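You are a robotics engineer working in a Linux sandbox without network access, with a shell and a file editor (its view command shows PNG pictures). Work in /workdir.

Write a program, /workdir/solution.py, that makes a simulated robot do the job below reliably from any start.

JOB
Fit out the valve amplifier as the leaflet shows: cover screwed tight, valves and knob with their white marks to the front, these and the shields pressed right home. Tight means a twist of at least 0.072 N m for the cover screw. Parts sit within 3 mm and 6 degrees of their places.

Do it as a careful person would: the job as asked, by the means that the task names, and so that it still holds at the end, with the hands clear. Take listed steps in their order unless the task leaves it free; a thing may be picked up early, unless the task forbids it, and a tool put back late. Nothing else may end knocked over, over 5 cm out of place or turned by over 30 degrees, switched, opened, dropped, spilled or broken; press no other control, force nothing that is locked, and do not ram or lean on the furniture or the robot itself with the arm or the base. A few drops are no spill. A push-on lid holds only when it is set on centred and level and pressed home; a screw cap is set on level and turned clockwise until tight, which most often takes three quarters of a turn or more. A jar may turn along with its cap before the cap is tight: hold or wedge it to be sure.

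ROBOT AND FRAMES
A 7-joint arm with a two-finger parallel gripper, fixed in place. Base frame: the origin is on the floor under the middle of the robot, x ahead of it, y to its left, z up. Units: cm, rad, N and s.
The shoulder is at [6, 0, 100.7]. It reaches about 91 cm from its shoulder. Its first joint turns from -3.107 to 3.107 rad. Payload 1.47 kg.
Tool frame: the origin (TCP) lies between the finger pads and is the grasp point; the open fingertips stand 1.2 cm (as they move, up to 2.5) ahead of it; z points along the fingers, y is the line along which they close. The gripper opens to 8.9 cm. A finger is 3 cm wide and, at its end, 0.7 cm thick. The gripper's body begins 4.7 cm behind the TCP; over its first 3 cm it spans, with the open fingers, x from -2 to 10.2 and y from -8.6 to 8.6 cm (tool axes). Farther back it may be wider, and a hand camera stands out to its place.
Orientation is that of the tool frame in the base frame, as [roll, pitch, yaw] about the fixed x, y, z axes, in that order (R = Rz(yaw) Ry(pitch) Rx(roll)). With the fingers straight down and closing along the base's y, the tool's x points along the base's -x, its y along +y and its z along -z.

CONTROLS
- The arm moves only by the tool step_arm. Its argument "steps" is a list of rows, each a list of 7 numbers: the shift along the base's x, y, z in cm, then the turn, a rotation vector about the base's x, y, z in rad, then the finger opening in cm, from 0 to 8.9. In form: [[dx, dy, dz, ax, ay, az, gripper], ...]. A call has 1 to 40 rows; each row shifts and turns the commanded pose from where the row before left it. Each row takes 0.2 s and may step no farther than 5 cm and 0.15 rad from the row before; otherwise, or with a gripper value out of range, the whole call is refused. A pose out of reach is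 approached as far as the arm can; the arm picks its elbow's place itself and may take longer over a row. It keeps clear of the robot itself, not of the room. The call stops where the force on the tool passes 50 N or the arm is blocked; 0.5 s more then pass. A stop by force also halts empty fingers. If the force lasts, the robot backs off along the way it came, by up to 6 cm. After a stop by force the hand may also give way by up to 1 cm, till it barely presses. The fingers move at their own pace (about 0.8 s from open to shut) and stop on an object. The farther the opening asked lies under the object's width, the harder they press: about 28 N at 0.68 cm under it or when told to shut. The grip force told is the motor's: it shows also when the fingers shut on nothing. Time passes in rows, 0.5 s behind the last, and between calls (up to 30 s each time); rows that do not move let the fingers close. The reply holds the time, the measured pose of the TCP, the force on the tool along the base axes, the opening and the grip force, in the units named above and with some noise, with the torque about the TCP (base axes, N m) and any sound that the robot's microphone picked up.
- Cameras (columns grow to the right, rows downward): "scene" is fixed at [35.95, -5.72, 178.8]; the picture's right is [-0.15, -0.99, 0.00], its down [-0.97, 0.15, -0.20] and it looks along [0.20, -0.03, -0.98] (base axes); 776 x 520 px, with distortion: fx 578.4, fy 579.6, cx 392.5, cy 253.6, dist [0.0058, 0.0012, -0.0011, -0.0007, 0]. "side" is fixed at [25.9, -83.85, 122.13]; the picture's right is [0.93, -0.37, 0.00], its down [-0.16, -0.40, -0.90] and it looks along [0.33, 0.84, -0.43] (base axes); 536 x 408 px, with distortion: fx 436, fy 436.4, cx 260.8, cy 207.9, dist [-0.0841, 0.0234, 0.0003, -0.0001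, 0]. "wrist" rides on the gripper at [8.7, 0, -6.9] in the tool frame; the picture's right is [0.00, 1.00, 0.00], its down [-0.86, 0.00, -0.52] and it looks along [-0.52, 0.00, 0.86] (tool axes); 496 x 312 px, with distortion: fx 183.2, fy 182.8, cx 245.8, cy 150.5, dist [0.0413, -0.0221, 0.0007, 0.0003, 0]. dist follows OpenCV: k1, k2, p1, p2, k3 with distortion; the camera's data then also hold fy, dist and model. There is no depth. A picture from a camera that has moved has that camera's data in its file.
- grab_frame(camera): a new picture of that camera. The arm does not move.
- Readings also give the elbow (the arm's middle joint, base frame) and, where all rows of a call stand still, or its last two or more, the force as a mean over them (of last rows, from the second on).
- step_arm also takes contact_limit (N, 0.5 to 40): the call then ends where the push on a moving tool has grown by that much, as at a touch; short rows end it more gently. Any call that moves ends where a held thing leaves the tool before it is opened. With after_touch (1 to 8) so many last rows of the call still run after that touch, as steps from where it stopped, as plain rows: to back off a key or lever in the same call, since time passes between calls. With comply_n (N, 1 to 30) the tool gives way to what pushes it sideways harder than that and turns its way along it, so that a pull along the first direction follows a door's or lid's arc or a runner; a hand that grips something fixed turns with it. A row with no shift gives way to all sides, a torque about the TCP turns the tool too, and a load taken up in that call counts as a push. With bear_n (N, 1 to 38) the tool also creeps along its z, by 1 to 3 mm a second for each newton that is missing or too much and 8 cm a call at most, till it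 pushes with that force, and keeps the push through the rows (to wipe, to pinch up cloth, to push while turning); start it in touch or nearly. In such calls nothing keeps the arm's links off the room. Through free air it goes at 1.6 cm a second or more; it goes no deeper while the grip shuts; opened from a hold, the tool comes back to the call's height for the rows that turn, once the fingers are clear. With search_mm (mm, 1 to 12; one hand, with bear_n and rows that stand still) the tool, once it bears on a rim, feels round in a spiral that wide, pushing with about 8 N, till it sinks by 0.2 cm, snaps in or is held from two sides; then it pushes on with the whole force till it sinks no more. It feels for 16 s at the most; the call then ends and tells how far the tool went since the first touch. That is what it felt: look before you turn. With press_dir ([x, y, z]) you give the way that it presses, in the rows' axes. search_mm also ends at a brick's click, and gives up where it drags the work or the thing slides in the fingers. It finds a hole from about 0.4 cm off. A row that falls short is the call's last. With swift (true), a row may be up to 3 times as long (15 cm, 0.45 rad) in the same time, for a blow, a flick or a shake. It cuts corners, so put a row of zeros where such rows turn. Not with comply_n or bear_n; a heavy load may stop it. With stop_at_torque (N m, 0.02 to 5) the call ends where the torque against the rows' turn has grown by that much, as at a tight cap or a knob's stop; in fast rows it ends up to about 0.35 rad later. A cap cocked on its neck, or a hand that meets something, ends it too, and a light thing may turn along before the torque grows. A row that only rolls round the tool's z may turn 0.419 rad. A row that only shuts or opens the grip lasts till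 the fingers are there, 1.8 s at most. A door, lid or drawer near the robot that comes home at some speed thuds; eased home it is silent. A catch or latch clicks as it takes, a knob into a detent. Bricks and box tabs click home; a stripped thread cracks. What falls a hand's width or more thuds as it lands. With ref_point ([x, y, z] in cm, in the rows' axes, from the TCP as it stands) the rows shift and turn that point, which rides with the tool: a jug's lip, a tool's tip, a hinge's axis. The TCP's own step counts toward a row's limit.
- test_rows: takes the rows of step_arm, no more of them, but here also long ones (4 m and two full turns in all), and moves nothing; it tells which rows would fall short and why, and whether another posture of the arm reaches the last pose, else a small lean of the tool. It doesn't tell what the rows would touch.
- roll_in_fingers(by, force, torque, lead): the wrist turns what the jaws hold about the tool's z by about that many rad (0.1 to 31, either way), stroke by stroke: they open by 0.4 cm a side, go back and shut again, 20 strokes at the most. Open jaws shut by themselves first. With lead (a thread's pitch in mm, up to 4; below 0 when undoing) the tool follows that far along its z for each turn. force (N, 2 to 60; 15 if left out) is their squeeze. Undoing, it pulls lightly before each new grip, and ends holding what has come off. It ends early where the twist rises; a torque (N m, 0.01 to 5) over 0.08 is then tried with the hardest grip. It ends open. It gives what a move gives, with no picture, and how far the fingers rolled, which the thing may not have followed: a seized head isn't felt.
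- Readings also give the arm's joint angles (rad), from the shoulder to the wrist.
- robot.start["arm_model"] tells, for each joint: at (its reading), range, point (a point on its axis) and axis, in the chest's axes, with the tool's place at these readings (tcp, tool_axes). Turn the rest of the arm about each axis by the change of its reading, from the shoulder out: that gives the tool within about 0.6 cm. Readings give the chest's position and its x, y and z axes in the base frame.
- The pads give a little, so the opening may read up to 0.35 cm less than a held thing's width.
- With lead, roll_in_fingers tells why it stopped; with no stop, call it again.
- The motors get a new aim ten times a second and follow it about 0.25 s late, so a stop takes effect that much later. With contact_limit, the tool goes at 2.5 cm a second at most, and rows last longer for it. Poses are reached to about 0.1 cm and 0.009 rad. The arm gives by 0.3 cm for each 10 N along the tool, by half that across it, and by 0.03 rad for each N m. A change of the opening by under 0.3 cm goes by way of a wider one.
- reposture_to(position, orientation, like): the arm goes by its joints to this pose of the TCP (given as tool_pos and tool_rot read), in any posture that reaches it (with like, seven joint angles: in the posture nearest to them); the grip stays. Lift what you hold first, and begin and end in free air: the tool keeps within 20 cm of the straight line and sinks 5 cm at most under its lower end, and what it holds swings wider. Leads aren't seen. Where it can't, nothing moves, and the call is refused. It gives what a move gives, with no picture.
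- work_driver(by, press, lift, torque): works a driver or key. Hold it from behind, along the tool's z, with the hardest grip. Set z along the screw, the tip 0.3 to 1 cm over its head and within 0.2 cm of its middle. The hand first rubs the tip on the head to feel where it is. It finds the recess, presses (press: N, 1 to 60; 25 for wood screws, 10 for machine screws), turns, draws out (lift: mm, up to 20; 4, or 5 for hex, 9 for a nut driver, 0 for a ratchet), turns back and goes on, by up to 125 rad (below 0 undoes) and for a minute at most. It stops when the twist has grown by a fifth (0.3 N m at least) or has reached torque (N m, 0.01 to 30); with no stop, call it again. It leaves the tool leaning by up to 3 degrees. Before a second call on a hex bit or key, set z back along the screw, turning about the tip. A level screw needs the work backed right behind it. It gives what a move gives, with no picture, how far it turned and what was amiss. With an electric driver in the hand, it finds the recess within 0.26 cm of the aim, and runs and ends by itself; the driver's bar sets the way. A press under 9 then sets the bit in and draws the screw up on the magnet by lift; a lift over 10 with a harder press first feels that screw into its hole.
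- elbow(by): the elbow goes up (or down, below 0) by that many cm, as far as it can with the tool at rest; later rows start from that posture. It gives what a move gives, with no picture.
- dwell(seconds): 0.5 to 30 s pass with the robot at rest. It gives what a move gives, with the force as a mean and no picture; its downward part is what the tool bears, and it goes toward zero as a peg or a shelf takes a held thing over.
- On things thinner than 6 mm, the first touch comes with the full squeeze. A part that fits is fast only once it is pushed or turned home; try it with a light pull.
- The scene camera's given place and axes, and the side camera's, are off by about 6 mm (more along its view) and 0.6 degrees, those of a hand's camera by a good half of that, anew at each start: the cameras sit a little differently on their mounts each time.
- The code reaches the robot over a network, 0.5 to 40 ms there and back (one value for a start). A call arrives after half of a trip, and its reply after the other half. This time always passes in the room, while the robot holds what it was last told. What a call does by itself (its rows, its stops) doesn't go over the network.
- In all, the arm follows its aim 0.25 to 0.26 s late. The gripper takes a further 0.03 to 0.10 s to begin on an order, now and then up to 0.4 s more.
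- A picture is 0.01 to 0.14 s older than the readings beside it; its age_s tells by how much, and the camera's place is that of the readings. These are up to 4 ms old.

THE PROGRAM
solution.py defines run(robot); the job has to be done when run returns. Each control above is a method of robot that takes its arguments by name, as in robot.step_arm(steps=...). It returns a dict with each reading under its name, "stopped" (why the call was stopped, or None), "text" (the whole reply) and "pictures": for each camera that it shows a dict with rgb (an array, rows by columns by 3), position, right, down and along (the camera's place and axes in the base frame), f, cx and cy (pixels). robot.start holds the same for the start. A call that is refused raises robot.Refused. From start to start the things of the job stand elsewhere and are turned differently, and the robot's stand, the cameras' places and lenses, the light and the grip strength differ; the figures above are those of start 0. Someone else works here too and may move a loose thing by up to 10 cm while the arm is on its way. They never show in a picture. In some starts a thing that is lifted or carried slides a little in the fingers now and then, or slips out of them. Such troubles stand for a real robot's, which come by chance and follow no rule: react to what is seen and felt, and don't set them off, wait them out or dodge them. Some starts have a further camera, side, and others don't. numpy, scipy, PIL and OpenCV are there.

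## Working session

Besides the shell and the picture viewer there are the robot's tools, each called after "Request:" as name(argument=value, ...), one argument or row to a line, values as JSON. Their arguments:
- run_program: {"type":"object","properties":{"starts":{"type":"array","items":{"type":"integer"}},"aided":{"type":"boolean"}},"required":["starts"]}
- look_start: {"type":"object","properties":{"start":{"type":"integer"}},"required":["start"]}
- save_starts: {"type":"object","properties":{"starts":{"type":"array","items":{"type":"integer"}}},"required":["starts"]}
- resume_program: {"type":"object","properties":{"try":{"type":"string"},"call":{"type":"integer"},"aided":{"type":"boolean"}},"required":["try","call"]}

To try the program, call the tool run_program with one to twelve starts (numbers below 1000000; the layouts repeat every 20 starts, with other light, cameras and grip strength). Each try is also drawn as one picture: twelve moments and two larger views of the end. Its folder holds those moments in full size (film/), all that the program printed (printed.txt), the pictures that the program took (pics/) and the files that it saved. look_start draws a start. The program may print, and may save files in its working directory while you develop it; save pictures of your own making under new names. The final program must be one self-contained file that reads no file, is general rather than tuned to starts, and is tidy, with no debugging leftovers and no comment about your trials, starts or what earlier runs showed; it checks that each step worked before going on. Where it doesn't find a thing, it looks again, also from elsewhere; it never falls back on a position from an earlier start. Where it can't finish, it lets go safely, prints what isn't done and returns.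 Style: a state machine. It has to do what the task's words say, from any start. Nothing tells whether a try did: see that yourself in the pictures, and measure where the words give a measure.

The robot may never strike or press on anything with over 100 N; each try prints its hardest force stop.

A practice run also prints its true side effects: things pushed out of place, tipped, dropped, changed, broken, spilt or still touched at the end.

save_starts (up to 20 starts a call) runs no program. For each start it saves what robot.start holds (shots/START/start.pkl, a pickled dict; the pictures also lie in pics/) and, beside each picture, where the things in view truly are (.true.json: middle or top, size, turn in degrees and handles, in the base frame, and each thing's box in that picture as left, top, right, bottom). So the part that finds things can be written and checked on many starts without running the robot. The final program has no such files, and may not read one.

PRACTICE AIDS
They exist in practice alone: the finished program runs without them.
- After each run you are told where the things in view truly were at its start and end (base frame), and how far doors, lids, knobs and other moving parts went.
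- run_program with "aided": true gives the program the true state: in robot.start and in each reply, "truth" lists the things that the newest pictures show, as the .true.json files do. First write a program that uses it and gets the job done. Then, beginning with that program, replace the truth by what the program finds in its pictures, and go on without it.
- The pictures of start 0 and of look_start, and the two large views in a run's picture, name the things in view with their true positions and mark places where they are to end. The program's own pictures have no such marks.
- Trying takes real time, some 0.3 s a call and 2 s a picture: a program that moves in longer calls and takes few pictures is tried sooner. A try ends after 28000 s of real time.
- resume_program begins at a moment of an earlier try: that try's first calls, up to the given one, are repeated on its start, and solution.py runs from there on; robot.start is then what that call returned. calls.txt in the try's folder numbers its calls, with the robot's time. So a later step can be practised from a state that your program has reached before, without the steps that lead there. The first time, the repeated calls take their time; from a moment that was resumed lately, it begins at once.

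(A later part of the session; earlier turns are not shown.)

```bash
cd /workdir; cat src/a_head.py src/b_plan.py
```

```text
"""Fit out the valve amplifier: cover, two screws, knob, rectifier, driver valves, shields, power valves.

Units are cm, rad and N, in the robot's base frame. A hand pose is (x, y, z, yaw, tilt): the hand's camera
stands out toward yaw, and a positive tilt swings the fingers toward the camera's side. The chassis frame
has u toward its back and v toward its left; its front is -u.
"""
import itertools
import math
from dataclasses import dataclass, replace
from enum import Enum, auto

import cv2
import numpy as np
from scipy.optimize import least_squares
from scipy.spatial.transform import Rotation

# ---------------------------------------------------------------------------------------------------- the kit

BENCH_Z = 73.0          # nominal height of the bench; the chassis fit measures it
DECK = 5.8              # top of the chassis over the bench
POST = 5.0              # top of the cover's posts over the deck
PIN = 1.5               # length of a valve's pins
SCREW_TWIST = 0.1       # N m at which the screwdriver is stopped, well over the 0.072 that counts as tight
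GIVE = 0.03             # cm that the arm gives for each N along the tool
CAMERA_IN_TOOL = np.array([8.673, -0.008, -6.957])
DOWN = np.array([0.0, 0.0, -1.0])
UP = -DOWN


@dataclass(frozen=True)
class Kind:
    """Shape of a thing: an upright box with rounded corners, which is a cylinder when half is (0, 0)."""
    half: tuple
    radius: float
    height: float
    grip_at: float = 0.0    # height of the TCP over the thing's foot while it is held

    @property
    def width(self):
        return 2 * (self.half[1] + self.radius)


KINDS = {
    'chassis': Kind((10.0, 15.0), 0.0, DECK),
    'rack': Kind((10.5, 6.0), 0.0, 2.6),
    'block': Kind((3.6, 1.8), 0.0, 2.4),
    'stand': Kind((5.25, 3.5), 0.2, 7.0),
    'other stand': Kind((5.25, 3.5), 0.2, 7.0),
    'tool': Kind((1.7, 1.7), 0.4, 22.0, 18.4),      # the blue electric screwdriver that the leaflet shows
    'other tool': Kind((1.7, 1.7), 0.6, 22.0),      # the yellow one of the kit next door
    'cover': Kind((5.0, 2.8), 0.0, 5.2, 4.2),
    'screw': Kind((0.0, 0.0), 0.45, 2.0, 4.0),
    'knob': Kind((0.0, 0.0), 1.4, 1.8, 2.85),
    'rectifier': Kind((0.0, 0.0), 1.8, 10.9, 8.2),
    'driver': Kind((0.0, 0.0), 1.5, 9.0, 6.6),
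    'shield': Kind((0.0, 0.0), 2.1, 8.1, 7.0),
    'power': Kind((0.0, 0.0), 2.3, 12.7, 9.2),
    # Parts that have fallen over count as kinds of their own; grip_at is the highest level that the pads can pinch.
    'lying screw': Kind((1.0, 0.45), 0.0, 0.64),
    'lying knob': Kind((0.9, 1.4), 0.0, 2.7, 1.35),
    'upturned knob': Kind((0.0, 0.0), 1.4, 1.8, 1.8),
    'lying shield': Kind((4.05, 2.1), 0.0, 4.2, 2.1),
    'upturned shield': Kind((0.0, 0.0), 2.1, 8.1, 8.1),
    'cover on end': Kind((2.6, 2.8), 0.0, 10.0, 10.0),
    'cover on its side': Kind((5.0, 2.6), 0.0, 5.6, 5.6),
    'upturned cover': Kind((5.0, 2.8), 0.0, 5.2, 5.2),
}
# Which part that is, its turns about x and y in degrees, and at how many yaws a quarter turn about y brings it nearer upright.
FALLEN = {'lying screw': ('screw', 0, -81, 1), 'lying knob': ('knob', 0, -88, 1), 'upturned knob': ('knob', 0, 180, 18),
          'lying shield': ('shield', 0, -90, 1), 'upturned shield': ('shield', 0, 180, 18), 'cover on end': ('cover', 0, -90, 1),
          'cover on its side': ('cover', 90, 0, 2), 'upturned cover': ('cover', 0, 180, 2)}
WAYS = {part: [part] + [kind for kind in FALLEN if FALLEN[kind][0] == part] for part in ('cover', 'screw', 'knob', 'shield')}
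VALVES = ('rectifier', 'driver', 'power')
MARKED = VALVES + ('knob',)
# What a holder is stocked with: kind, u, v and height of its foot in the holder's frame.
HOLES = {'rack': (('rectifier', 4.0, -3.6, 1.1), ('driver', -4.0, -3.6, 1.1), ('driver', -8.0, 3.6, 1.1),
                  ('power', 0.0, 3.6, 1.1), ('power', 8.0, 3.6, 1.1)),
         'block': (('screw', -1.8, 0.0, 1.6), ('screw', 1.8, 0.0, 1.6)),
         'stand': (('tool', 0.0, 0.0, 0.6),), 'other stand': (('other tool', 0.0, 0.0, 0.6),)}
HOLDER = {kind: holder for holder, holes in HOLES.items() for kind, *_ in holes}
SUNK = {kind: KINDS[holder].height - foot for holder, holes in HOLES.items() for kind, _, _, foot in holes}
# What stands on the bare chassis: u, v, half sizes, radius, height over the deck.
FIXTURES = ((6.6, 11.8, 3.0, 3.0, 0.0, 5.2), (6.6, -11.8, 3.0, 3.0, 0.0, 5.2), (6.6, 0.0, 2.4, 4.5, 0.0, POST),
            (-6.0, 6.8, 0.0, 0.0, 1.9, 1.3), (-6.0, -6.8, 0.0, 0.0, 1.9, 1.3), (-6.6, 0.0, 0.0, 0.0, 0.3, 1.5))
OPEN_DECK = ((-1.0, 1.5), (-0.5, 6.0), (-1.5, 11.0), (-6.0, 12.0))      # u and v of level spots on it, to both sides


@dataclass(frozen=True)
class Place:
    """Where a part belongs. Heights are those of the part's foot over the deck."""
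    name: str
    kind: str
    u: float
    v: float
    home: float             # when it is fitted
    meet: float             # where it first meets its counterpart
    clear: float            # where it passes over all that stands at the place

    @property
    def turn(self):
        """Yaw of the fitted part in the chassis frame; None where any will do."""
        return math.pi if self.kind in MARKED else math.pi / 2 if self.kind == 'cover' else None


PLACES = (
    Place('cover', 'cover', 6.6, 0.0, 0.0, 0.0, POST),
    Place('right screw', 'screw', 6.6, -3.9, 4.1, 5.2, 5.2),
    Place('left screw', 'screw', 6.6, 3.9, 4.1, 5.2, 5.2),
    Place('knob', 'knob', -6.6, 0.0, 0.2, 1.5, 1.5),
    Place('rectifier', 'rectifier', -0.2, 0.0, -PIN, 0.0, 0.0),
    Place('right driver valve', 'driver', -6.0, -6.8, -PIN, 0.0, 1.3),
    Place('left driver valve', 'driver', -6.0, 6.8, -PIN, 0.0, 1.3),
    Place('right shield', 'shield', -6.0, -6.8, 0.0, 1.3, 7.6),
    Place('left shield', 'shield', -6.0, 6.8, 0.0, 1.3, 7.6),
    Place('right power valve', 'power', -0.4, -11.8, -PIN, 0.0, 0.0),
    Place('left power valve', 'power', -0.4, 11.8, -PIN, 0.0, 0.0),
)
# Where the screwdriver's tip works.
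HEADS = tuple(replace(place, kind='tool', home=5.42, meet=5.92, clear=6.1) for place in PLACES if place.kind == 'screw')


def way_back(name, kind):
    """The place of a part that goes back to where it stood; heights count from its foot there."""
    return Place(name, kind, 0.0, 0.0, 0.0, SUNK.get(kind, 0.0), SUNK.get(kind, 0.0))


STEPS = (*(('fit', place) for place in PLACES[:3]), *(('tighten', head) for head in HEADS),
         ('put back', way_back('screwdriver', 'tool')), *(('fit', place) for place in PLACES[3:]))


@dataclass(eq=False)
class Thing:
    """A thing on the bench. The yaw of a knob or a valve is the direction of its white mark."""
    kind: str
    foot: np.ndarray
    yaw: float = 0.0
    score: float = 0.0
    hole: tuple = None      # the holder's kind and the hole's number, for what stands in a holder

    def is_like(self, other):
        return other is not None and self.kind == other.kind and math.dist(self.foot, other.foot) < 1.7

    def point(self, u, v, w=0.0):
        return self.foot + rot_z(self.yaw) @ [u, v, w]

    def prism(self):
        shape = KINDS[self.kind]
        return *self.foot[:2], self.yaw, *shape.half, shape.radius, self.foot[2] + shape.height


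class Trouble(Exception):
    """A step did not work; the state machine decides what follows."""


class NoWay(Trouble):
    """A move cannot be planned, and was not begun."""


# --------------------------------------------------------------------------------------------------- geometry

def wrap(angle):
    return (angle + math.pi) % (2 * math.pi) - math.pi


def unit(v):
    return v / np.maximum(np.linalg.norm(v, axis=-1, keepdims=True), 1e-9)


def rot_z(angle):
    c, s = math.cos(angle), math.sin(angle)
    return np.array([[c, -s, 0.0], [s, c, 0.0], [0.0, 0.0, 1.0]])


def tool_axes(yaw, tilt):
    """Rotation matrices of the tool for one or many yaws and tilts."""
    yaw, tilt = np.broadcast_arrays(np.asarray(yaw, float), np.asarray(tilt, float))
    cy, sy, ct, st = np.cos(yaw), np.sin(yaw), np.cos(tilt), np.sin(tilt)
    return np.stack([np.stack([cy * ct, sy, cy * st], -1), np.stack([sy * ct, -cy, sy * st], -1),
                     np.stack([st, 0 * st, -ct], -1)], -2)


def own_frame(kind):
    """The part that a kind is a way of lying of, with its foot and axes in that kind's frame."""
    part, *turn, _ = FALLEN.get(kind, (kind, 0, 0, 1))
    axes = Rotation.from_euler('xy', turn, degrees=True).as_matrix()
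    return part, (UP * KINDS[kind].height - axes[:, 2] * KINDS[part].height) / 2, axes


def shifted(pose, shift):
    return np.r_[pose[:3] + shift, pose[3:]]


def tip_length(opening):
    """How far the fingertips stand ahead of the TCP."""
    return float(np.interp(opening, [0.0, 3.0, 4.2, 5.6, 7.2, 8.9], [2.5, 2.5, 2.4, 2.2, 1.85, 1.25]))


@dataclass
class Hold:
    """How a part sits in the fingers."""
    kind: str
    foot: np.ndarray        # the part's foot in the tool frame
    lean: float             # the tool's tilt at which the part is upright
    spin: float             # the part's yaw less the tool's
    snug: bool = False      # whether the fingers open only just wide enough

    @classmethod
    def planned(cls, kind, lean, spin, aside=0.0, higher=0.0):
        """The hold that keeps the fingertips' lower corner off whatever the part stands on."""
        shape, inward = KINDS[kind], tool_axes(0.0, lean).T
        if kind == 'screw':
            return cls(kind, np.array([-0.7 * np.sign(lean), 0.0, 2.5]) + inward @ DOWN * 1.5, lean, spin)
        if kind == 'knob':
            rise = 0.35 + higher + abs(math.sin(lean)) * (1.5 + aside * np.sign(lean))
            return cls(kind, np.array([aside, 0.0, 2.5]) + inward @ DOWN * rise, lean, spin)
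        return cls(kind, inward @ [aside, 0.0, -shape.grip_at - higher], lean, spin)

    @classmethod
    def pinch(cls, kind, lean, spin, aside=0.0, snug=False):
        """A hold on a fallen part, aside of its middle by a share of what can be.

        One that tumbles the part takes an upper corner, so as to clear the ground before and after."""
        shape, hold = KINDS[kind], cls(kind, np.zeros(3), lean, spin, snug)
        sine, cosine, depth = abs(math.sin(lean)), math.cos(lean), 1.5 if snug and not hold.tumbles else 3.0
        lowest = 1.0 if snug and kind == 'lying shield' else 0.3
        tips = rot_z(-spin)[:, 0] * aside * (shape.half[0] + 0.3) + UP * max(shape.grip_at - depth * cosine, lowest + 1.5 * sine)
        if hold.tumbles:
            tips[0] = min(3.0 * sine - shape.half[0], shape.half[0] + shape.radius - 0.3 - 1.5 * cosine)
        return replace(hold, foot=(0.0, 0.0, tip_length(hold.width)) - hold.axes() @ tips)

    @classmethod
    def press(cls, kind, lean, spin):
        """The shut fingertips, or their lower corner, on the middle of a part's top."""
        corner = np.array([-1.2 * np.clip(lean / 0.1, -1, 1), 0.0, 2.5])
        return cls(kind, corner + tool_axes(0.0, lean).T @ DOWN * KINDS[kind].height, lean, spin)

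    @property
    def width(self):
        """How far apart the pads are on the part. A fallen one may also be taken by its ends."""
        shape = KINDS[self.kind]
        return 2 * (shape.half[0] + shape.radius) if self.kind in FALLEN and abs(math.sin(self.spin)) > 0.7 else shape.width

    @property
    def opening(self):
        """How far the fingers open to take the part and to let it go."""
        slack = 0.7 if self.snug else 1.8 if self.kind in WAYS['cover'] else 2.4 if self.kind == 'tool' else 1.4
        return min(self.width + slack, 8.9)

    @property
    def tumbles(self):
        """Whether the hand leans enough to give a fallen part a quarter turn."""
        return abs(self.lean) > 0.45

    def tumbled(self):
        """This hold as it is when a fallen part is set down on its end, or else just as it lay."""
        shape = KINDS[self.kind]
        end = self.foot + self.axes() @ (shape.half[0] + shape.radius, 0.0, shape.height / 2)
        return replace(self, foot=end, lean=self.lean - math.copysign(math.pi / 2, self.lean)) if self.tumbles else self

    def pose(self, foot, yaw):
        """The hand pose that has the part upright, with this foot and yaw."""
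        turn = yaw - self.spin
        return np.r_[foot - tool_axes(turn, self.lean) @ self.foot, turn, self.lean]

    def moved(self, before, after):
        """This hold, shifted and tilted as the one before is into the one after."""
        return replace(self, foot=self.foot + after.foot - before.foot, lean=self.lean + after.lean - before.lean)

    def top(self):
        """The middle of the part's top in the tool frame."""
        return self.foot + self.axes()[:, 2] * KINDS[self.kind].height

    def bite(self):
        """How much of the part's height lies between the pads."""
        return KINDS[self.kind].height - (self.foot[2] - 2.5) / math.cos(self.lean)

    def spare_depth(self):
        """How far short of this hold the fingers may stop and still get a grip on a fallen part."""
        lowest = (self.axes().T @ ((0.0, 0.0, tip_length(self.width)) - self.foot))[2] - 1.5 * abs(math.sin(self.lean))
        return KINDS[self.kind].grip_at - lowest - (0.5 if 'lying' in self.kind else 1.5) if self.kind in FALLEN else -math.inf

    def axes(self):
        """The part's axes in the tool frame."""
        return tool_axes(0.0, self.lean).T @ rot_z(self.spin)

    def hidden_ahead(self, height):
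        """How far ahead of the part a holder must stand, that far below it, to show past the part's top."""
        shape = KINDS[self.kind]
        ahead, _, below = tool_axes(0.0, self.lean) @ (self.top() - CAMERA_IN_TOOL) * (1, 1, -1)
        return max(12.0 + (ahead + shape.width / 2) / max(below, 1.0) * (shape.height + height - 7.0), 9.0)

    def spheres(self):
        shape = KINDS[self.kind]
        if self.kind == 'cover':
            own = [(x, y, 1.4, 1.8) for x in (-3.7, -1.2, 1.2, 3.7) for y in (-1.5, 1.5)]
        elif self.kind in FALLEN:
            half = np.r_[np.add(shape.half, shape.radius), shape.height / 2]
            r = half.min()
            own = [(x, y, z + half[2], 1.25 * r) for x, y, z in itertools.product(*(np.linspace(r - h, h - r, 3) for h in half))]
        elif self.kind == 'tool':
            own = [(0.0, 0.0, z, 0.5) for z in (0.5, 2.0, 4.0, 6.0)] + [(0.0, 0.0, z, 2.6) for z in (10.0, 13.0, 16.0, 19.0, 20.5)]
        else:
            r = min(shape.radius, 1.2)
            own = [(0.0, 0.0, r, r)] + [(0.0, 0.0, z, shape.radius) for z in np.arange(3.0, shape.height - 1, 2.0)]
        own = np.array(own)
        return np.c_[own[:, :3] @ self.axes().T + self.foot, own[:, 3]]


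# --------------------------------------------------------------------------------------------------- planning

MAX_ROLL = 2.8          # the last joint stays inside this
LOW_GAP = 2.0           # how far a carried part keeps off what it passes
CLUTTER = 2.0           # height of what may lie on the bench unseen
MAKESHIFT = 20.0        # cost of a pose that is taken only where nothing else will do
< truncated lines 315-550 >
...ns, best = [], (2 * MAKESHIFT, None)
        for quarter, length in itertools.product(range(0, 4, 2 if 'lying' in thing.kind else 1), (2.0, 4.0, 6.0, 8.0)):
            way = rot_z(thing.yaw + quarter * math.pi / 2)[:, 0]
            gaps = prism_gaps(outline + np.linspace(0.0, length, 9)[:, None, None] * way, prisms[prisms[:, 6] > thing.foot[2]]).min(1)
            if (gaps > np.minimum(gaps[0], 0.0) - 0.3).all() and self.world.bears(thing.foot + length * way):
                behind = shape.half[quarter % 2] + shape.radius + RUN_UP + np.where(girths > 0, centres @ way + girths, -9.0).max(1)
                poses = np.c_[thing.foot + tcps - np.outer(behind, way), turns]
                down, along = (poses[:, None] + np.outer((0.0, 0.4, 1.0), np.r_[end, 0, 0]) for end in (8.0 * UP, (length + RUN_UP) * way))
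                costs = self.cost(down, spheres, np.r_[prisms, [thing.prism()]]) + self.cost(along, spheres, prisms)
                crowding = (np.maximum(5.0 - gaps, 0.0) ** 2).sum(1)
                costs += 6.0 * turns[:, 1] ** 2 + behind + crowding[-1] - crowding[0] + length
                options.append((0.3 * costs.min(), poses[np.argmin(costs)], length * way))
        for cost, pose, shift in sorted(options, key=lambda option: option[0])[:6]:
            cost += min(self.choose_take(replace(thing, foot=thing.foot + shift), place)[0], 2 * MAKESHIFT)
            best = min(best, (cost, (pose, shift)), key=lambda option: option[0])
        return best[1]

    def view(self, target, start, height, side=None, slant=0.4, yaws=np.arange(-2.5, 2.6, 0.5), tilts=(0.0, 0.3, -0.3, 0.6)):
        """A pose near start with the camera about that high over the target, and by that slant to that side of it."""
        azimuth, poses, extras = self.kin.azimuth(target), [], []
        for yaw, tilt, off, higher in itertools.product(yaws, tilts, (0.4, 0.2, 0.6), (0.0, 4.0, -4.0)):
            axes = tool_axes(azimuth + yaw, tilt)
            sight = axes @ [-off, 0.0, 1.0]
            camera = target + sight / sight[2] * (height + higher)
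            pose = np.r_[camera - axes @ CAMERA_IN_TOOL, azimuth + yaw, tilt]
            extra = 0.02 * math.dist(pose[:3], start[:3]) + 0.25 * abs(yaw - self.kin.polar(start)[3])
            extra += 0.5 * abs(tilt) + 1.5 * abs(off - 0.4) + 0.1 * abs(higher) + 5 * max(0.8 + sight[2] / np.linalg.norm(sight), 0)
            extra += 0.15 * max(self.world.away(pose[:3] - self.kin.hand * axes[:, 2]) - 12.0, 0.0)
            if side is not None:
                extra += 0.5 * np.linalg.norm((camera - target)[:2] - slant * height * rot_z(side)[:2, 0])
            poses.append([pose])
            extras.append(extra)
        cost = self.cost(np.array(poses), hand_spheres(8.9), self.world.prisms(), least=2.0) + extras
        if not np.isfinite(cost.min()):
            raise NoWay('there is no pose to look from')
        return poses[np.argmin(cost)][0]

    def between(self, corners, pace=3.2):
        """Poses along the legs that join polar corners, one for each row of a move."""
        poses = []
        for a, b in zip(corners, corners[1:]):
            d = b - a
            length = math.sqrt((d[0] * max(a[1], b[1])) ** 2 + d[1] ** 2 + d[2] ** 2)
            count = math.ceil(max(length / pace, math.hypot(d[3] + d[0], d[4]) / 0.125) - 1e-6)
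            poses += [a + d * k / count for k in range(1, count + 1)]
        return self.kin.from_polar(np.array(poses or [corners[-1]]))

    def route(self, start, roll, goal, spheres, held):
        """A path that keeps clear, or None. A part is carried low where that can be done."""
        ends, prisms = np.array([start, goal]), self.world.prisms()
        end_strain, end_gap, _, _ = self.judge(ends, spheres, prisms)
        a, b = self.kin.polar(start, roll), self.kin.polar(goal)

        def wanted_gap(path, margin, axes=3):
            away = np.linalg.norm(path[:, None, :axes] - ends[:, :axes], axis=2)
            return np.minimum((end_gap + 0.25 * away).min(1), margin)

        def best_of(paths, margin, per_height):
            best = (math.inf, None)
            for path in sorted(paths, key=len):
                if 0.03 * len(path) >= best[0]:
                    break
                strain, gap, unknown, rolls = self.judge(path, spheres, prisms)
                wanted = wanted_gap(path, margin)
                allowed = np.interp(np.arange(len(path)), (4, 16), (max(end_strain[0] + 0.1, 1.2), 1.2))
                jumps = np.abs(np.diff(rolls))[3:]
                if (strain > allowed).any() or (jumps > 0.6).any() or (gap < wanted_gap(path, 0.8, 2) - 0.3).any():
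                    continue
                cost = 0.03 * len(path) + 1.5 * max((wanted - gap).max(), 0) + 0.3 * max(-unknown.min(), 0)
                cost += 10.0 * max(strain.max() - max(*end_strain, 1.0), 0)
                best = min(best, (cost + per_height * (path[:, 2] - ends[:, 2].min()).sum(), path), key=lambda option: option[0])
            return best[1]

        path = None
        if held not in (None, 'tool'):
            tracks = [np.r_[[start], self.between(corners, 1.5)] for corners in self.tracks(a, b)]
            path = best_of([self.skim(track, ends, spheres, prisms, wanted_gap(track, LOW_GAP, 2)) for track in tracks], LOW_GAP, 0.01)
        return best_of(map(self.between, self.arches(a, b, held == 'tool')), 3.0, 0.0) if path is None else path

    @staticmethod
    def arches(a, b, steady):
        """Polar corners of ways that go up, across and down; steady ones keep the tilt."""
        yield [a, b]
        for rise, radius, early in itertools.product((0, 3, 6, 10, 14, 19), (99, 98, 68, 62, 54, 45), (0.0, 0.5, 1.0)):
            if (radius < 98 and radius >= max(a[1], b[1])) or (early and radius == 99):
                continue
            height, sides = max(a[2], b[2]) + rise, []
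            for end in (a, b):
                straight = np.r_[end[:2], end[2] + early * (height - end[2]), end[3:]]
                upright = radius < 99 and not steady
                sides.append([end, straight, np.r_[end[0], min(end[1], radius), height, end[3], end[4] * (not upright)]])
            yield sides[0] + sides[1][::-1]

    def tracks(self, a, b):
        """Polar corners of level ways: the direct one, and those over the free ends of the chassis' deck."""
        b = np.r_[b[:2], a[2], b[3:]]
        yield [a, b]
        for u, v in itertools.product((-7.0, -1.0), (-14.0, 14.0)):
            spot = self.world.chassis.point(u, v)
            before, after = (math.dist(spot[:2], self.kin.from_polar(end)[:2]) for end in (a, b))
            middle = a + (b - a) * before / (before + after)
            yield [a, np.r_[self.kin.polar(np.r_[spot, 0.0, 0.0])[:2], middle[2:]], b]

    def skim(self, track, ends, spheres, prisms, aside):
        """Raise a level track, in ramps, over all that it passes closer than aside, and join it to its ends."""
        centres = track[:, None, :3] + np.einsum('nij,kj->nki', tool_axes(track[:, 3], track[:, 4]), spheres[:, :3])
        passed = prism_gaps(centres, prisms) - spheres[:, 3, None] < np.maximum(aside - 0.05, 0.0)[:, None, None]
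        ground = np.where(passed, prisms[:, 6], 0.0).max(2).clip(self.world.bench + CLUTTER)
        needed = track[:, 2] + (ground + LOW_GAP + spheres[:, 3] - centres[..., 2]).max(1)
        needed[[0, -1]] = np.maximum(needed[[0, -1]], ends[:, 2])
        rows = np.arange(len(track))
        path = np.c_[track[:, :2], (needed - 2.0 * np.abs(rows[:, None] - rows)).max(1), track[:, 3:]]
        up, down = (np.linspace(low, high, 1 + math.ceil((high[2] - low[2]) / 2.0))
                    for low, high in ((ends[0], path[0]), (np.r_[ends[1, :3], path[-1, 3:]], path[-1])))
        return np.r_[up[1:], path[1:], down[::-1][1:]]


class World:
    """What is known of the bench."""

    def __init__(self):
        self.chassis = None
        self.loose = []         # holders, and the parts that stand by themselves
        self.emptied = set()    # the holders' holes that parts were taken from
        self.fitted = []        # places that have their part
        self.visited = []       # outlines of parts that were taken away: free ground

    @property
    def bench(self):
        return BENCH_Z if self.chassis is None else self.chassis.foot[2]

    def site(self, place):
        return self.chassis.point(place.u, place.v, DECK)

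    def at_home(self, place, chassis=None):
        chassis = chassis or self.chassis
        return Thing(place.kind, chassis.point(place.u, place.v, DECK + place.home), chassis.yaw + (place.turn or 0.0))

    def contents(self, holder):
        return [Thing(kind, holder.point(*at), wrap(holder.yaw + math.pi), hole=(holder.kind, number))
                for number, (kind, *at) in enumerate(HOLES.get(holder.kind, ())) if (holder.kind, number) not in self.emptied]

    def seats(self, kind):
        """How a part may stand that has fallen onto a place for its kind, or back into a hole of its holder."""
        places = [place for place in PLACES if place.kind == kind and place not in self.fitted]
        seats = [self.at_home(replace(place, home=height)) for place in places for height in {place.home, place.meet}]
        return seats + [Thing(kind, holder.point(*at)) for holder in self.loose
                        for number, (of, *at) in enumerate(HOLES.get(holder.kind, ())) if of == kind and (holder.kind, number) in self.emptied]

    def unfitted(self):
        return self.loose + [thing for holder in self.loose for thing in self.contents(holder)]

    def of_kind(self, kind):
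        return [thing for thing in self.unfitted() if thing.kind == kind]

    def wanted(self, kind):
        """How many things of a kind should stand about."""
        return 1 if kind in HOLES else sum(place.kind == kind and place not in self.fitted for place in PLACES)

    def lacks(self, kind):
        """Whether too few things of a kind are known, not counting those that were looked for in vain."""
        return sum(thing.score > 0 for thing in self.of_kind(kind)) < self.wanted(kind)

    def doubt(self, kind):
        for thing in self.of_kind(kind):
            thing.score = 0.0

    def is_free(self, thing, others):
        """Whether a thing could stand there, beside the chassis and these others."""
        prisms = np.array([other.prism() for other in [self.chassis, *others]])
        return prism_gaps(thing.foot, prisms).min() > 0.3 * KINDS[thing.kind].width

    def merge(self, kind, found, picture):
        """Take new finds as the last word. Former ones stay while too few are known, first those that are out of view."""
        former = [thing for thing in self.of_kind(kind) if all(math.dist(thing.foot, new.foot) > 3.0 for new in found)]
        former.sort(key=lambda thing: (thing.score == 0, bool(picture.shows(thing.foot))))
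        self.loose = [thing for thing in self.loose if thing.kind != kind] + (found + former)[:self.wanted(kind)]

    def take(self, part):
        self.loose = [thing for thing in self.loose if not thing.is_like(part)]
        self.emptied.add(part.hole)
        if part.kind != 'tool':
            self.visited.append(part.prism())

    def restore(self, part):
        self.emptied.discard(part.hole)
        if part.hole is None:
            self.loose.append(part)

    def ground(self, points, without=None):
        """The points of the known things' tops, or of the bench, that lie over or under these."""
        prisms = self.prisms(without)
        return np.c_[points[:, :2], np.where(prism_gaps(points, prisms) < 0, prisms[:, 6], 0.0).max(1).clip(self.bench)]

    def bears(self, foot):
        """Whether there surely is ground under a foot: a thing's top, or the bench between things or behind the chassis."""
        known = [*self.prisms()[:-1], *self.visited, replace(self.chassis, foot=self.chassis.point(12.0, 0.0)).prism()]
        corners = np.float32([(x, y) + rot_z(yaw)[:2, :2] @ (u * (a + r), v * (b + r))
                              for x, y, yaw, a, b, r, _ in known for u, v, _ in square(0.9, 2)])
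        return abs(self.ground(foot[None])[0, 2] - foot[2]) < 0.3 and cv2.pointPolygonTest(cv2.convexHull(corners), foot[:2], True) > 0

    def free_spots(self, near):
        """Spots to set a part down on, after their costs: where parts were taken from, and the open stretches of the deck."""
        spots = [(0.3 * math.hypot(*shift), self.ground(np.array([outline[:3] + shift]))[0])
                 for outline in self.visited for shift in np.r_[circle(3.0, 6), np.zeros((1, 3))]]
        spots = [(cost, spot) for cost, spot in spots if spot[2] == self.bench]
        spots += [(1.0, self.chassis.point(u, side * v, DECK)) for u, v in OPEN_DECK for side in (-1, 1)]
        return [(cost + 0.02 * math.dist(spot, near), spot) for cost, spot in spots]

    def pull_out(self, thing):
        """How far a part must rise straight up to be free of what it stands in."""
        return max(self.ground(thing.foot[None], thing)[0, 2] - thing.foot[2], 0.0) + 1.0

    def hole_offset(self, cover, place):
        """How far the cover's hole is off the post at a screw's place."""
        return (cover.point(place.v, 0.0) - self.site(place))[:2]

    def prisms(self, without=None, around=None):
        """Outlines (x, y, yaw, half sizes, radius, top) of the obstacles, less those that the hand works at."""
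        rows = [thing.prism() for thing in self.unfitted() if not thing.is_like(without)]
        own = [(*self.chassis.point(u, v)[:2], self.chassis.yaw, a, b, r, self.bench + DECK + h) for u, v, a, b, r, h in FIXTURES]
        own += [self.at_home(place).prism() for place in self.fitted] + [self.chassis.prism()]
        if around is not None:
            own = [row for row in own if prism_gaps(self.site(around), np.array([row]))[0] > 0]
        return np.array(rows + own + [(0.0, 0.0, 0.0, 0.0, 0.0, 500.0, self.bench - 1.5)])

    def prisms_at(self, thing):
        """The obstacles for a hand that takes a thing; its fingertips may come close to what that stands on."""
        rows = self.prisms(without=thing)
        rows[(prism_gaps(thing.foot, rows) < 0) & (rows[:, 6] < thing.foot[2] + 1.2), 6] -= 1.5
        return rows

    def away(self, points):
        """How far points are out over ground that is not known."""
        known = [thing.prism() for thing in self.loose if 'stand' not in thing.kind]
        return prism_gaps(points, np.array(known + self.visited + [self.chassis.prism()])).min(-1) - 4.0

    def unknown_gaps(self, points, shoulder):
        """Behind the work, ground that is not known is taken to rise like a leaning leaflet."""
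        behind = np.linalg.norm(points[..., :2] - shoulder[:2], axis=-1) - math.dist(self.chassis.foot[:2], shoulder[:2]) - 14.0
        over = points[..., 2] - self.bench
        return np.maximum((over - 2.2 * np.minimum(self.away(points), behind)) / 2.42, over - 32.0)
```

```bash
cd /workdir; sed -n 1,250p src/b_plan.py
```

```text
# --------------------------------------------------------------------------------------------------- planning

MAX_ROLL = 2.8          # the last joint stays inside this
LOW_GAP = 2.0           # how far a carried part keeps off what it passes
CLUTTER = 2.0           # height of what may lie on the bench unseen
MAKESHIFT = 20.0        # cost of a pose that is taken only where nothing else will do
RUN_UP = 0.9            # how far behind a part the fingers come down to shove it
LEANS = np.radians([0, 7, -7, 13, -13, 19, -19, 25, -25, 32, -32, 40, -40])
TOOL_LEANS = np.radians(np.arange(0, 81, 5))
# Leans and spins for taking a fallen part: the first four can tumble it, the others only move it to a better place.
PINCHES = np.radians([(60, 0), (50, 0), (-30, 180), (-40, 180),
                      *itertools.product((0, 13, -13, 22, -22), (0, 180, 90, -90))])
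# How far off its middle and how much higher than usual each kind may be held where room is short.
SHIFTS = {kind: ((0.0,), (0.0,)) for kind in KINDS} | {
    'cover': ((0.0, 1.0, -1.0, 2.0, -2.0, 3.0, -3.0), (0.0, 0.7, 1.4)), 'knob': ((0.0, 0.9, -0.9), (0.0, 0.3, 0.6)),
    'tool': ((0.0, 1.2), (0.0,))}


def hand_spheres(opening):
    """Spheres (x, y, z, radius) in the tool frame that fill out the hand."""
    half, tip = opening / 2, tip_length(opening)
    spheres = [(0, 0, -7.0, 2.5), (0, 0, -17, 4.5), (0, 0, -22, 4.8),
               (9.3, 0, -8, 2.1), (6, 0, -10.6, 1.3), (-4.2, 0, -9.4, 2.0), (-4.2, 0, -11.4, 2.0)]
    pivot, knuckle = np.array([half + 1.1, tip - 4.4]), np.array([4.2 + 0.72 * half, tip - 6.7 - 0.28 * half])
    for side in (-1, 1):
        spheres += [(x, side * (half + out), tip - back, r) for x in (-1.0, 1.0)
                    for out, back, r in ((0.35, 0.5, 0.5), (0.45, 1.5, 0.65), (0.6, 2.7, 0.8))]
        spheres += [(0, side * y, z, 1.55) for y, z in (pivot, (pivot + knuckle) / 2, knuckle, (knuckle + (4.5, -9.5)) / 2)]
        spheres += [(0, side * y, z, r) for y, z, r in ((2.9, -6.9, 2.5), (2.3, -9.8, 3.1), (1.6, -12.8, 3.7))]
    return np.array(spheres, float)


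def prism_gaps(points, prisms):
    """Level distance from points to the outlines of upright prisms, one column for each prism."""
    dx, dy = points[..., 0, None] - prisms[:, 0], points[..., 1, None] - prisms[:, 1]
    c, s = np.cos(prisms[:, 2]), np.sin(prisms[:, 2])
    u, v = np.abs(c * dx + s * dy) - prisms[:, 3], np.abs(c * dy - s * dx) - prisms[:, 4]
    return np.hypot(np.maximum(u, 0), np.maximum(v, 0)) + np.minimum(np.maximum(u, v), 0) - prisms[:, 5]


class Kinematics:
    """The arm with its elbow straight up, solved for many poses at once."""

    def __init__(self, start):
        model, chest = start['arm_model'], np.array(start['chest axes']).T
        points = np.array(model['point']) @ chest.T + start['chest position']
        tcp = chest @ model['tcp'] + start['chest position']
        self.shoulder, elbow, wrist = points[1], points[3], points[5]
        self.upper, self.fore = np.linalg.norm(elbow - self.shoulder), np.linalg.norm(wrist - elbow)
        self.fore_skew = math.acos(unit(wrist - elbow) @ unit(chest @ model['axis'][4]))
        self.upper_skew = math.acos(unit(elbow - self.shoulder) @ unit(chest @ model['axis'][2]))
        local = Rotation.from_euler('xyz', start['tool_rot']).inv().apply(wrist - tcp)
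        self.hand, self.offset = -local[2], math.hypot(*local[:2])
        self.roll_zero = model['at'][6] + math.atan2(local[1], local[0])

    def azimuth(self, point):
        return math.atan2(point[1] - self.shoulder[1], point[0] - self.shoulder[0])

    def polar(self, pose, roll=0.0):
        """Azimuth, radius, height, yaw from the azimuth (wound as the last joint's roll tells), tilt."""
        azimuth, radius = self.azimuth(pose), math.dist(pose[:2], self.shoulder[:2])
        return np.array([azimuth, radius, pose[2], wrap(pose[3] - azimuth + roll) - roll, pose[4]])

    def from_polar(self, polar):
        azimuth, radius, z, yaw, tilt = np.moveaxis(polar, -1, 0)
        return np.stack([self.shoulder[0] + radius * np.cos(azimuth), self.shoulder[1] + radius * np.sin(azimuth),
                         z, yaw + azimuth, tilt], -1)

    def solve(self, poses):
        """Joint angles, the wrist's place and the reach that is left, for each pose."""
        axes = tool_axes(poses[:, 3], poses[:, 4])
        along = axes[:, :, 2]
        hub = poses[:, :3] - self.hand * along
        forward = unit((hub - self.shoulder) * [1, 1, 0])
        for _ in range(10):
            out = unit(forward - along * np.sum(forward * along, 1, keepdims=True))
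            wrist = hub - self.offset * out
            x, y, z = (wrist - self.shoulder).T
            span = np.sqrt(x * x + y * y + z * z)
            reached = np.minimum(span, self.upper + self.fore - 1e-3)
            rise, base = np.arcsin(z / span), np.arctan2(y, x)
            at_wrist = np.arccos(np.clip((self.fore ** 2 + reached ** 2 - self.upper ** 2) / (2 * self.fore * reached), -1, 1))
            slope = rise - at_wrist - self.fore_skew
            forward = np.stack([np.cos(base) * np.cos(slope), np.sin(base) * np.cos(slope), np.sin(slope)], 1)
        at_shoulder = np.arcsin(np.clip(np.sin(at_wrist) * self.fore / self.upper, -1, 1))
        left = np.stack([-np.sin(base), np.cos(base), 0 * base], 1)
        hinge = unit(np.cross(forward, along))
        joints = np.stack([
            base, math.pi / 2 - rise - at_shoulder - self.upper_skew, 0 * base,
            at_shoulder + at_wrist + self.upper_skew + self.fore_skew,
            np.arctan2(np.sum(np.cross(left, hinge) * forward, 1), np.sum(left * hinge, 1)),
            np.arccos(np.clip(np.sum(forward * along, 1), -1, 1)),
            wrap(self.roll_zero - np.arctan2(-np.sum(out * axes[:, :, 1], 1), -np.sum(out * axes[:, :, 0], 1)))], 1)
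        return joints, wrist, self.upper + self.fore - span

    @staticmethod
    def strain(joints, spare):
        """0 for an easy posture, 1 at the edge of what the arm follows well."""
        return np.maximum.reduce([(3.0 - spare) / 2.5, (0.65 - joints[:, 5]) / 0.3, (joints[:, 3] - 2.6) / 0.3,
                                  (np.abs(joints[:, 6]) - MAX_ROLL + 0.3) / 0.3, (np.abs(joints[:, 4]) - 1.2) / 0.5,
                                  0 * spare])


class Planner:
    """Chooses holds and paths that the arm can follow and that keep the hand off the known things."""

    def __init__(self, kinematics, world):
        self.kin, self.world = kinematics, world
        self.whim = 0.0         # chance added to all costs, so that a step that has failed is tried in another way
        self.dice = np.random.default_rng(0)

    def judge(self, poses, spheres, prisms):
        """Strain, clearance from known things and clearance from unknown ground, for each pose."""
        joints, wrist, spare = self.kin.solve(poses)
        centres = poses[:, None, :3] + np.einsum('nij,kj->nki', tool_axes(poses[:, 3], poses[:, 4]), spheres[:, :3])
        centres, radii = np.concatenate([centres, wrist[:, None]], 1), np.r_[spheres[:, 3], 7.0]
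        aside, above = prism_gaps(centres, prisms), centres[..., 2, None] - prisms[:, 6]
        gaps = np.hypot(np.maximum(aside, 0), np.maximum(above, 0)) + np.minimum(np.maximum(aside, above), 0)
        large = radii > 1.5
        unknown = self.world.unknown_gaps(centres[:, large], self.kin.shoulder) - radii[large]
        return self.kin.strain(joints, spare), (gaps.min(2) - radii).min(1), unknown.min(1), joints[:, 6]

    def cost(self, poses, spheres, prisms, least=0.15):
        """Cost of each of several short runs of poses; infinite where the hand cannot go."""
        strain, gap, unknown, _ = (a.reshape(poses.shape[:2]) for a in self.judge(poses.reshape(-1, 5), spheres, prisms))
        strain, gap, unknown = strain.max(1), gap.min(1), unknown.min(1)
        cost = 2 * strain ** 2 + 3 * np.maximum(1.3 - gap, 0) ** 2 + 0.4 * np.maximum(0.5 - unknown, 0)
        cost += MAKESHIFT * ((strain > 1) | (gap < least)) + self.whim * self.dice.random(len(cost))
        return np.where((strain > 1.15) | (gap < least - 0.3), np.inf, cost)

    def hover(self, grasp, thing):
        """The pose from which the hand looks at a thing and goes in to it."""
        top = max(thing.foot[2] + KINDS[thing.kind].height + 5.0, self.world.bench + 11.5)
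        way = UP if thing.kind in FALLEN else -tool_axes(*grasp[3:])[:, 2] / math.cos(grasp[4])
        return shifted(grasp, way * (top - grasp[2]))

    def choose_hold(self, thing, place):
        """The cheapest hold that serves both where the thing stands and at its place, after its cost."""
        spins = np.radians(np.arange(-180, 180, {'cover': 180, 'tool': 90}.get(thing.kind, 10)))
        leans, places = (TOOL_LEANS, HEADS) if thing.kind == 'tool' else (LEANS, [place])
        spheres, prisms = hand_spheres(Hold.planned(thing.kind, 0.0, 0.0).opening), self.world.prisms_at(thing)
        best, pull_out = (math.inf, None), self.world.pull_out(thing)
        for extra, aside, higher in sorted((0.15 * a * a + 0.7 * h, a, h) for a, h in itertools.product(*SHIFTS[thing.kind])):
            if extra >= best[0]:
                break
            holds, picks = [], []
            for lean, spin in itertools.product(leans, spins):
                hold = Hold.planned(thing.kind, lean, spin, aside, higher)
                grasp = hold.pose(thing.foot, thing.yaw)
                if hold.bite() > 0.4:
                    hover = self.hover(grasp, thing)
                    holds.append(hold)
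                    picks.append([grasp, (2 * grasp + hover) / 3, hover, shifted(grasp, UP * pull_out)])
            if not holds:
                continue
            cost = self.cost(np.array(picks), spheres, prisms) + extra
            cost += [self.own_cost(hold) + 0.05 * abs(self.kin.polar(pick[0])[3]) for hold, pick in zip(holds, picks)]
            for index in np.argsort(cost):
                if cost[index] < best[0]:
                    setting = max(self.choose_yaw(holds[index], each)[1] for each in places)
                    best = min(best, (cost[index] + setting, holds[index]), key=lambda option: option[0])
        return best

    @staticmethod
    def own_cost(hold):
        """An upright hand is best, but its camera should see a valve's stripe, and the screwdriver's top and side."""
        leaning = 0.006 * (math.degrees(hold.lean) - 22.0 * (hold.kind == 'tool')) ** 2
        return leaning + (hold.spin ** 2 + 6 * max(abs(hold.spin) - 0.5, 0) ** 2) * (hold.kind in VALVES)

    def choose_yaw(self, hold, place):
        """The part's yaw at its place, where that is free, and the cost of setting it there."""
        if place.turn is None:
            yaws = hold.spin + np.radians(np.arange(-180, 180, 15))
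        else:
            yaws = self.world.chassis.yaw + place.turn + np.array([0.0, math.pi] if place.kind == 'cover' else [0.0])
        stages = ((place.home - 0.3, -0.35 * (place.kind == 'tool')), (place.meet, 0.0), (place.clear + 2.0, 0.0))
        poses = np.array([[hold.pose(self.world.site(place) + UP * height, yaw + turn) for height, turn in stages] for yaw in yaws])
        cost = self.cost(poses, hand_spheres(hold.opening), self.world.prisms(around=place))
        cost += 0.05 * np.abs([self.kin.polar(run[0])[3] for run in poses])
        return float(yaws[np.argmin(cost)]), float(cost.min())

    def pinch_cost(self, hold, foot, yaws, prisms, loaded=False):
        """Cost of a hold on a fallen part at each of some yaws. The wrist, which may be low, had best stay over known ground."""
        poses = np.array([hold.pose(foot, yaw) for yaw in yaws])
        spheres = np.r_[hand_spheres(hold.opening), hold.spheres()[::2] if loaded else np.zeros((0, 4))]
        cost = self.cost(poses[:, None] + np.outer((0.0, 3.0, 8.0), (0, 0, 1, 0, 0)), spheres, prisms)
        wrists = poses[:, :3] - self.kin.hand * tool_axes(poses[:, 3], poses[:, 4])[:, :, 2]
        return cost + 0.25 * hold.tumbles * self.world.away(wrists).clip(0.0) + [0.2 * abs(self.kin.polar(pose)[3]) for pose in poses]

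    def choose_pinch(self, thing):
        """The cheapest hold by which a fallen part can be taken and set down: cost, hold, and the part with that hold's yaw."""
        yaws = thing.yaw + np.linspace(0.0, 2 * math.pi, FALLEN[thing.kind][3], endpoint=False)
        prisms, options, best = self.world.prisms_at(thing), [], (math.inf, None, thing)
        for pinch, aside, snug in itertools.product(PINCHES, (0.0, 0.5, -0.5, 1.0, -1.0), (False, True)):
            hold = Hold.pinch(thing.kind, *pinch, aside, snug)
            by_ends = hold.width != KINDS[thing.kind].width
            if hold.width < 8.3 and not (aside and (hold.tumbles or by_ends)):
                cost = self.pinch_cost(hold, thing.foot, yaws, prisms) + 3.0 * (not hold.tumbles) + 1.5 * by_ends + abs(aside) + snug
                options.append((cost.min(), hold, replace(thing, yaw=yaws[np.argmin(cost)])))
        for cost, hold, part in sorted(options, key=lambda option: option[0])[:10]:
            if cost + 0.5 < best[0]:
                best = min(best, (cost + self.choose_rest(hold, thing.foot)[0], hold, part), key=lambda option: option[0])
        return best

    def choose_rest(self, hold, start):
        """Cost, spot and hand pose for setting a fallen part down. If it only gets moved, there must be room to tumble it there."""
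        yaws, best = np.radians(np.arange(-180, 180, 15)), (math.inf, None, None)
        for extra, spot in sorted(self.world.free_spots(start), key=lambda option: option[0]):
            if extra >= best[0]:
                break
            prisms = self.world.prisms_at(Thing(hold.kind, spot))
            cost = extra + self.pinch_cost(hold.tumbled(), spot, yaws, prisms, loaded=True)
            if not hold.tumbles and cost.min() < best[0]:
                cost += np.min([self.pinch_cost(Hold.pinch(hold.kind, *pinch), spot, yaws, prisms) for pinch in PINCHES[:4]], axis=0)
            best = min(best, (cost.min(), spot, hold.tumbled().pose(spot, yaws[np.argmin(cost)])), key=lambda option: option[0])
        return best

    def choose_press(self, hold, place, yaw):
        """The shut fingertips on a part at its place, as upright as the arm's reach allows."""
        for lean in np.linspace(0.0, hold.lean, 4):
            press = Hold.press(hold.kind, lean, hold.spin)
            poses = np.array([[press.pose(self.world.site(place) + UP * height, yaw) for height in (place.home, place.meet + 1)]])
            if self.cost(poses, hand_spheres(0.0), self.world.prisms(around=place))[0] < MAKESHIFT:
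                break
        return press

    def choose_take(self, thing, place):
        """Cost and hold for a part that may have fallen over, and the part with that hold's yaw."""
        return self.choose_pinch(thing) if thing.kind in FALLEN else (*self.choose_hold(thing, place), thing)

    def choose_shove(self, thing, place):
        """A pose of the shut hand behind a hemmed-in part and a shift that gives the part more room, or None.

        A part that can roll is only shoved lengthwise."""
        shape, prisms, spheres = KINDS[thing.kind], self.world.prisms_at(thing), hand_spheres(0.0)
        outline = np.array([thing.point(u, v) for u, v in square(1.0, 5)[:, :2] * np.add(shape.half, 0.7 * shape.radius)])
        turns = np.array(list(itertools.product(thing.yaw + np.radians(np.arange(-180, 180, 30)), LEANS)))
        axes = tool_axes(*turns.T)
        tcps = np.outer(0.5 + 1.5 * np.abs(np.sin(turns[:, 1])), UP) - 2.5 * axes[:, :, 2]
        centres = tcps[:, None] + np.einsum('nij,kj->nki', axes, spheres[:, :3])
        girths = np.sqrt(np.maximum(spheres[:, 3] ** 2 - np.maximum(centres[..., 2] - shape.height, 0.0) ** 2, 0.0))
        options, best = [], (2 * MAKESHIFT, None)
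        for quarter, length in itertools.product(range(0, 4, 2 if 'lying' in thing.kind else 1), (2.0, 4.0, 6.0, 8.0)):
            way = rot_z(thing.yaw + quarter * math.pi / 2)[:, 0]
            gaps = prism_gaps(outline + np.linspace(0.0, length, 9)[:, None, None] * way, prisms[prisms[:, 6] > thing.foot[2]]).min(1)
            if (gaps > np.minimum(gaps[0], 0.0) - 0.3).all() and self.world.bears(thing.foot + length * way):
                behind = shape.half[quarter % 2] + shape.radius + RUN_UP + np.where(girths > 0, centres @ way + girths, -9.0).max(1)
                poses = np.c_[thing.foot + tcps - np.outer(behind, way), turns]
```

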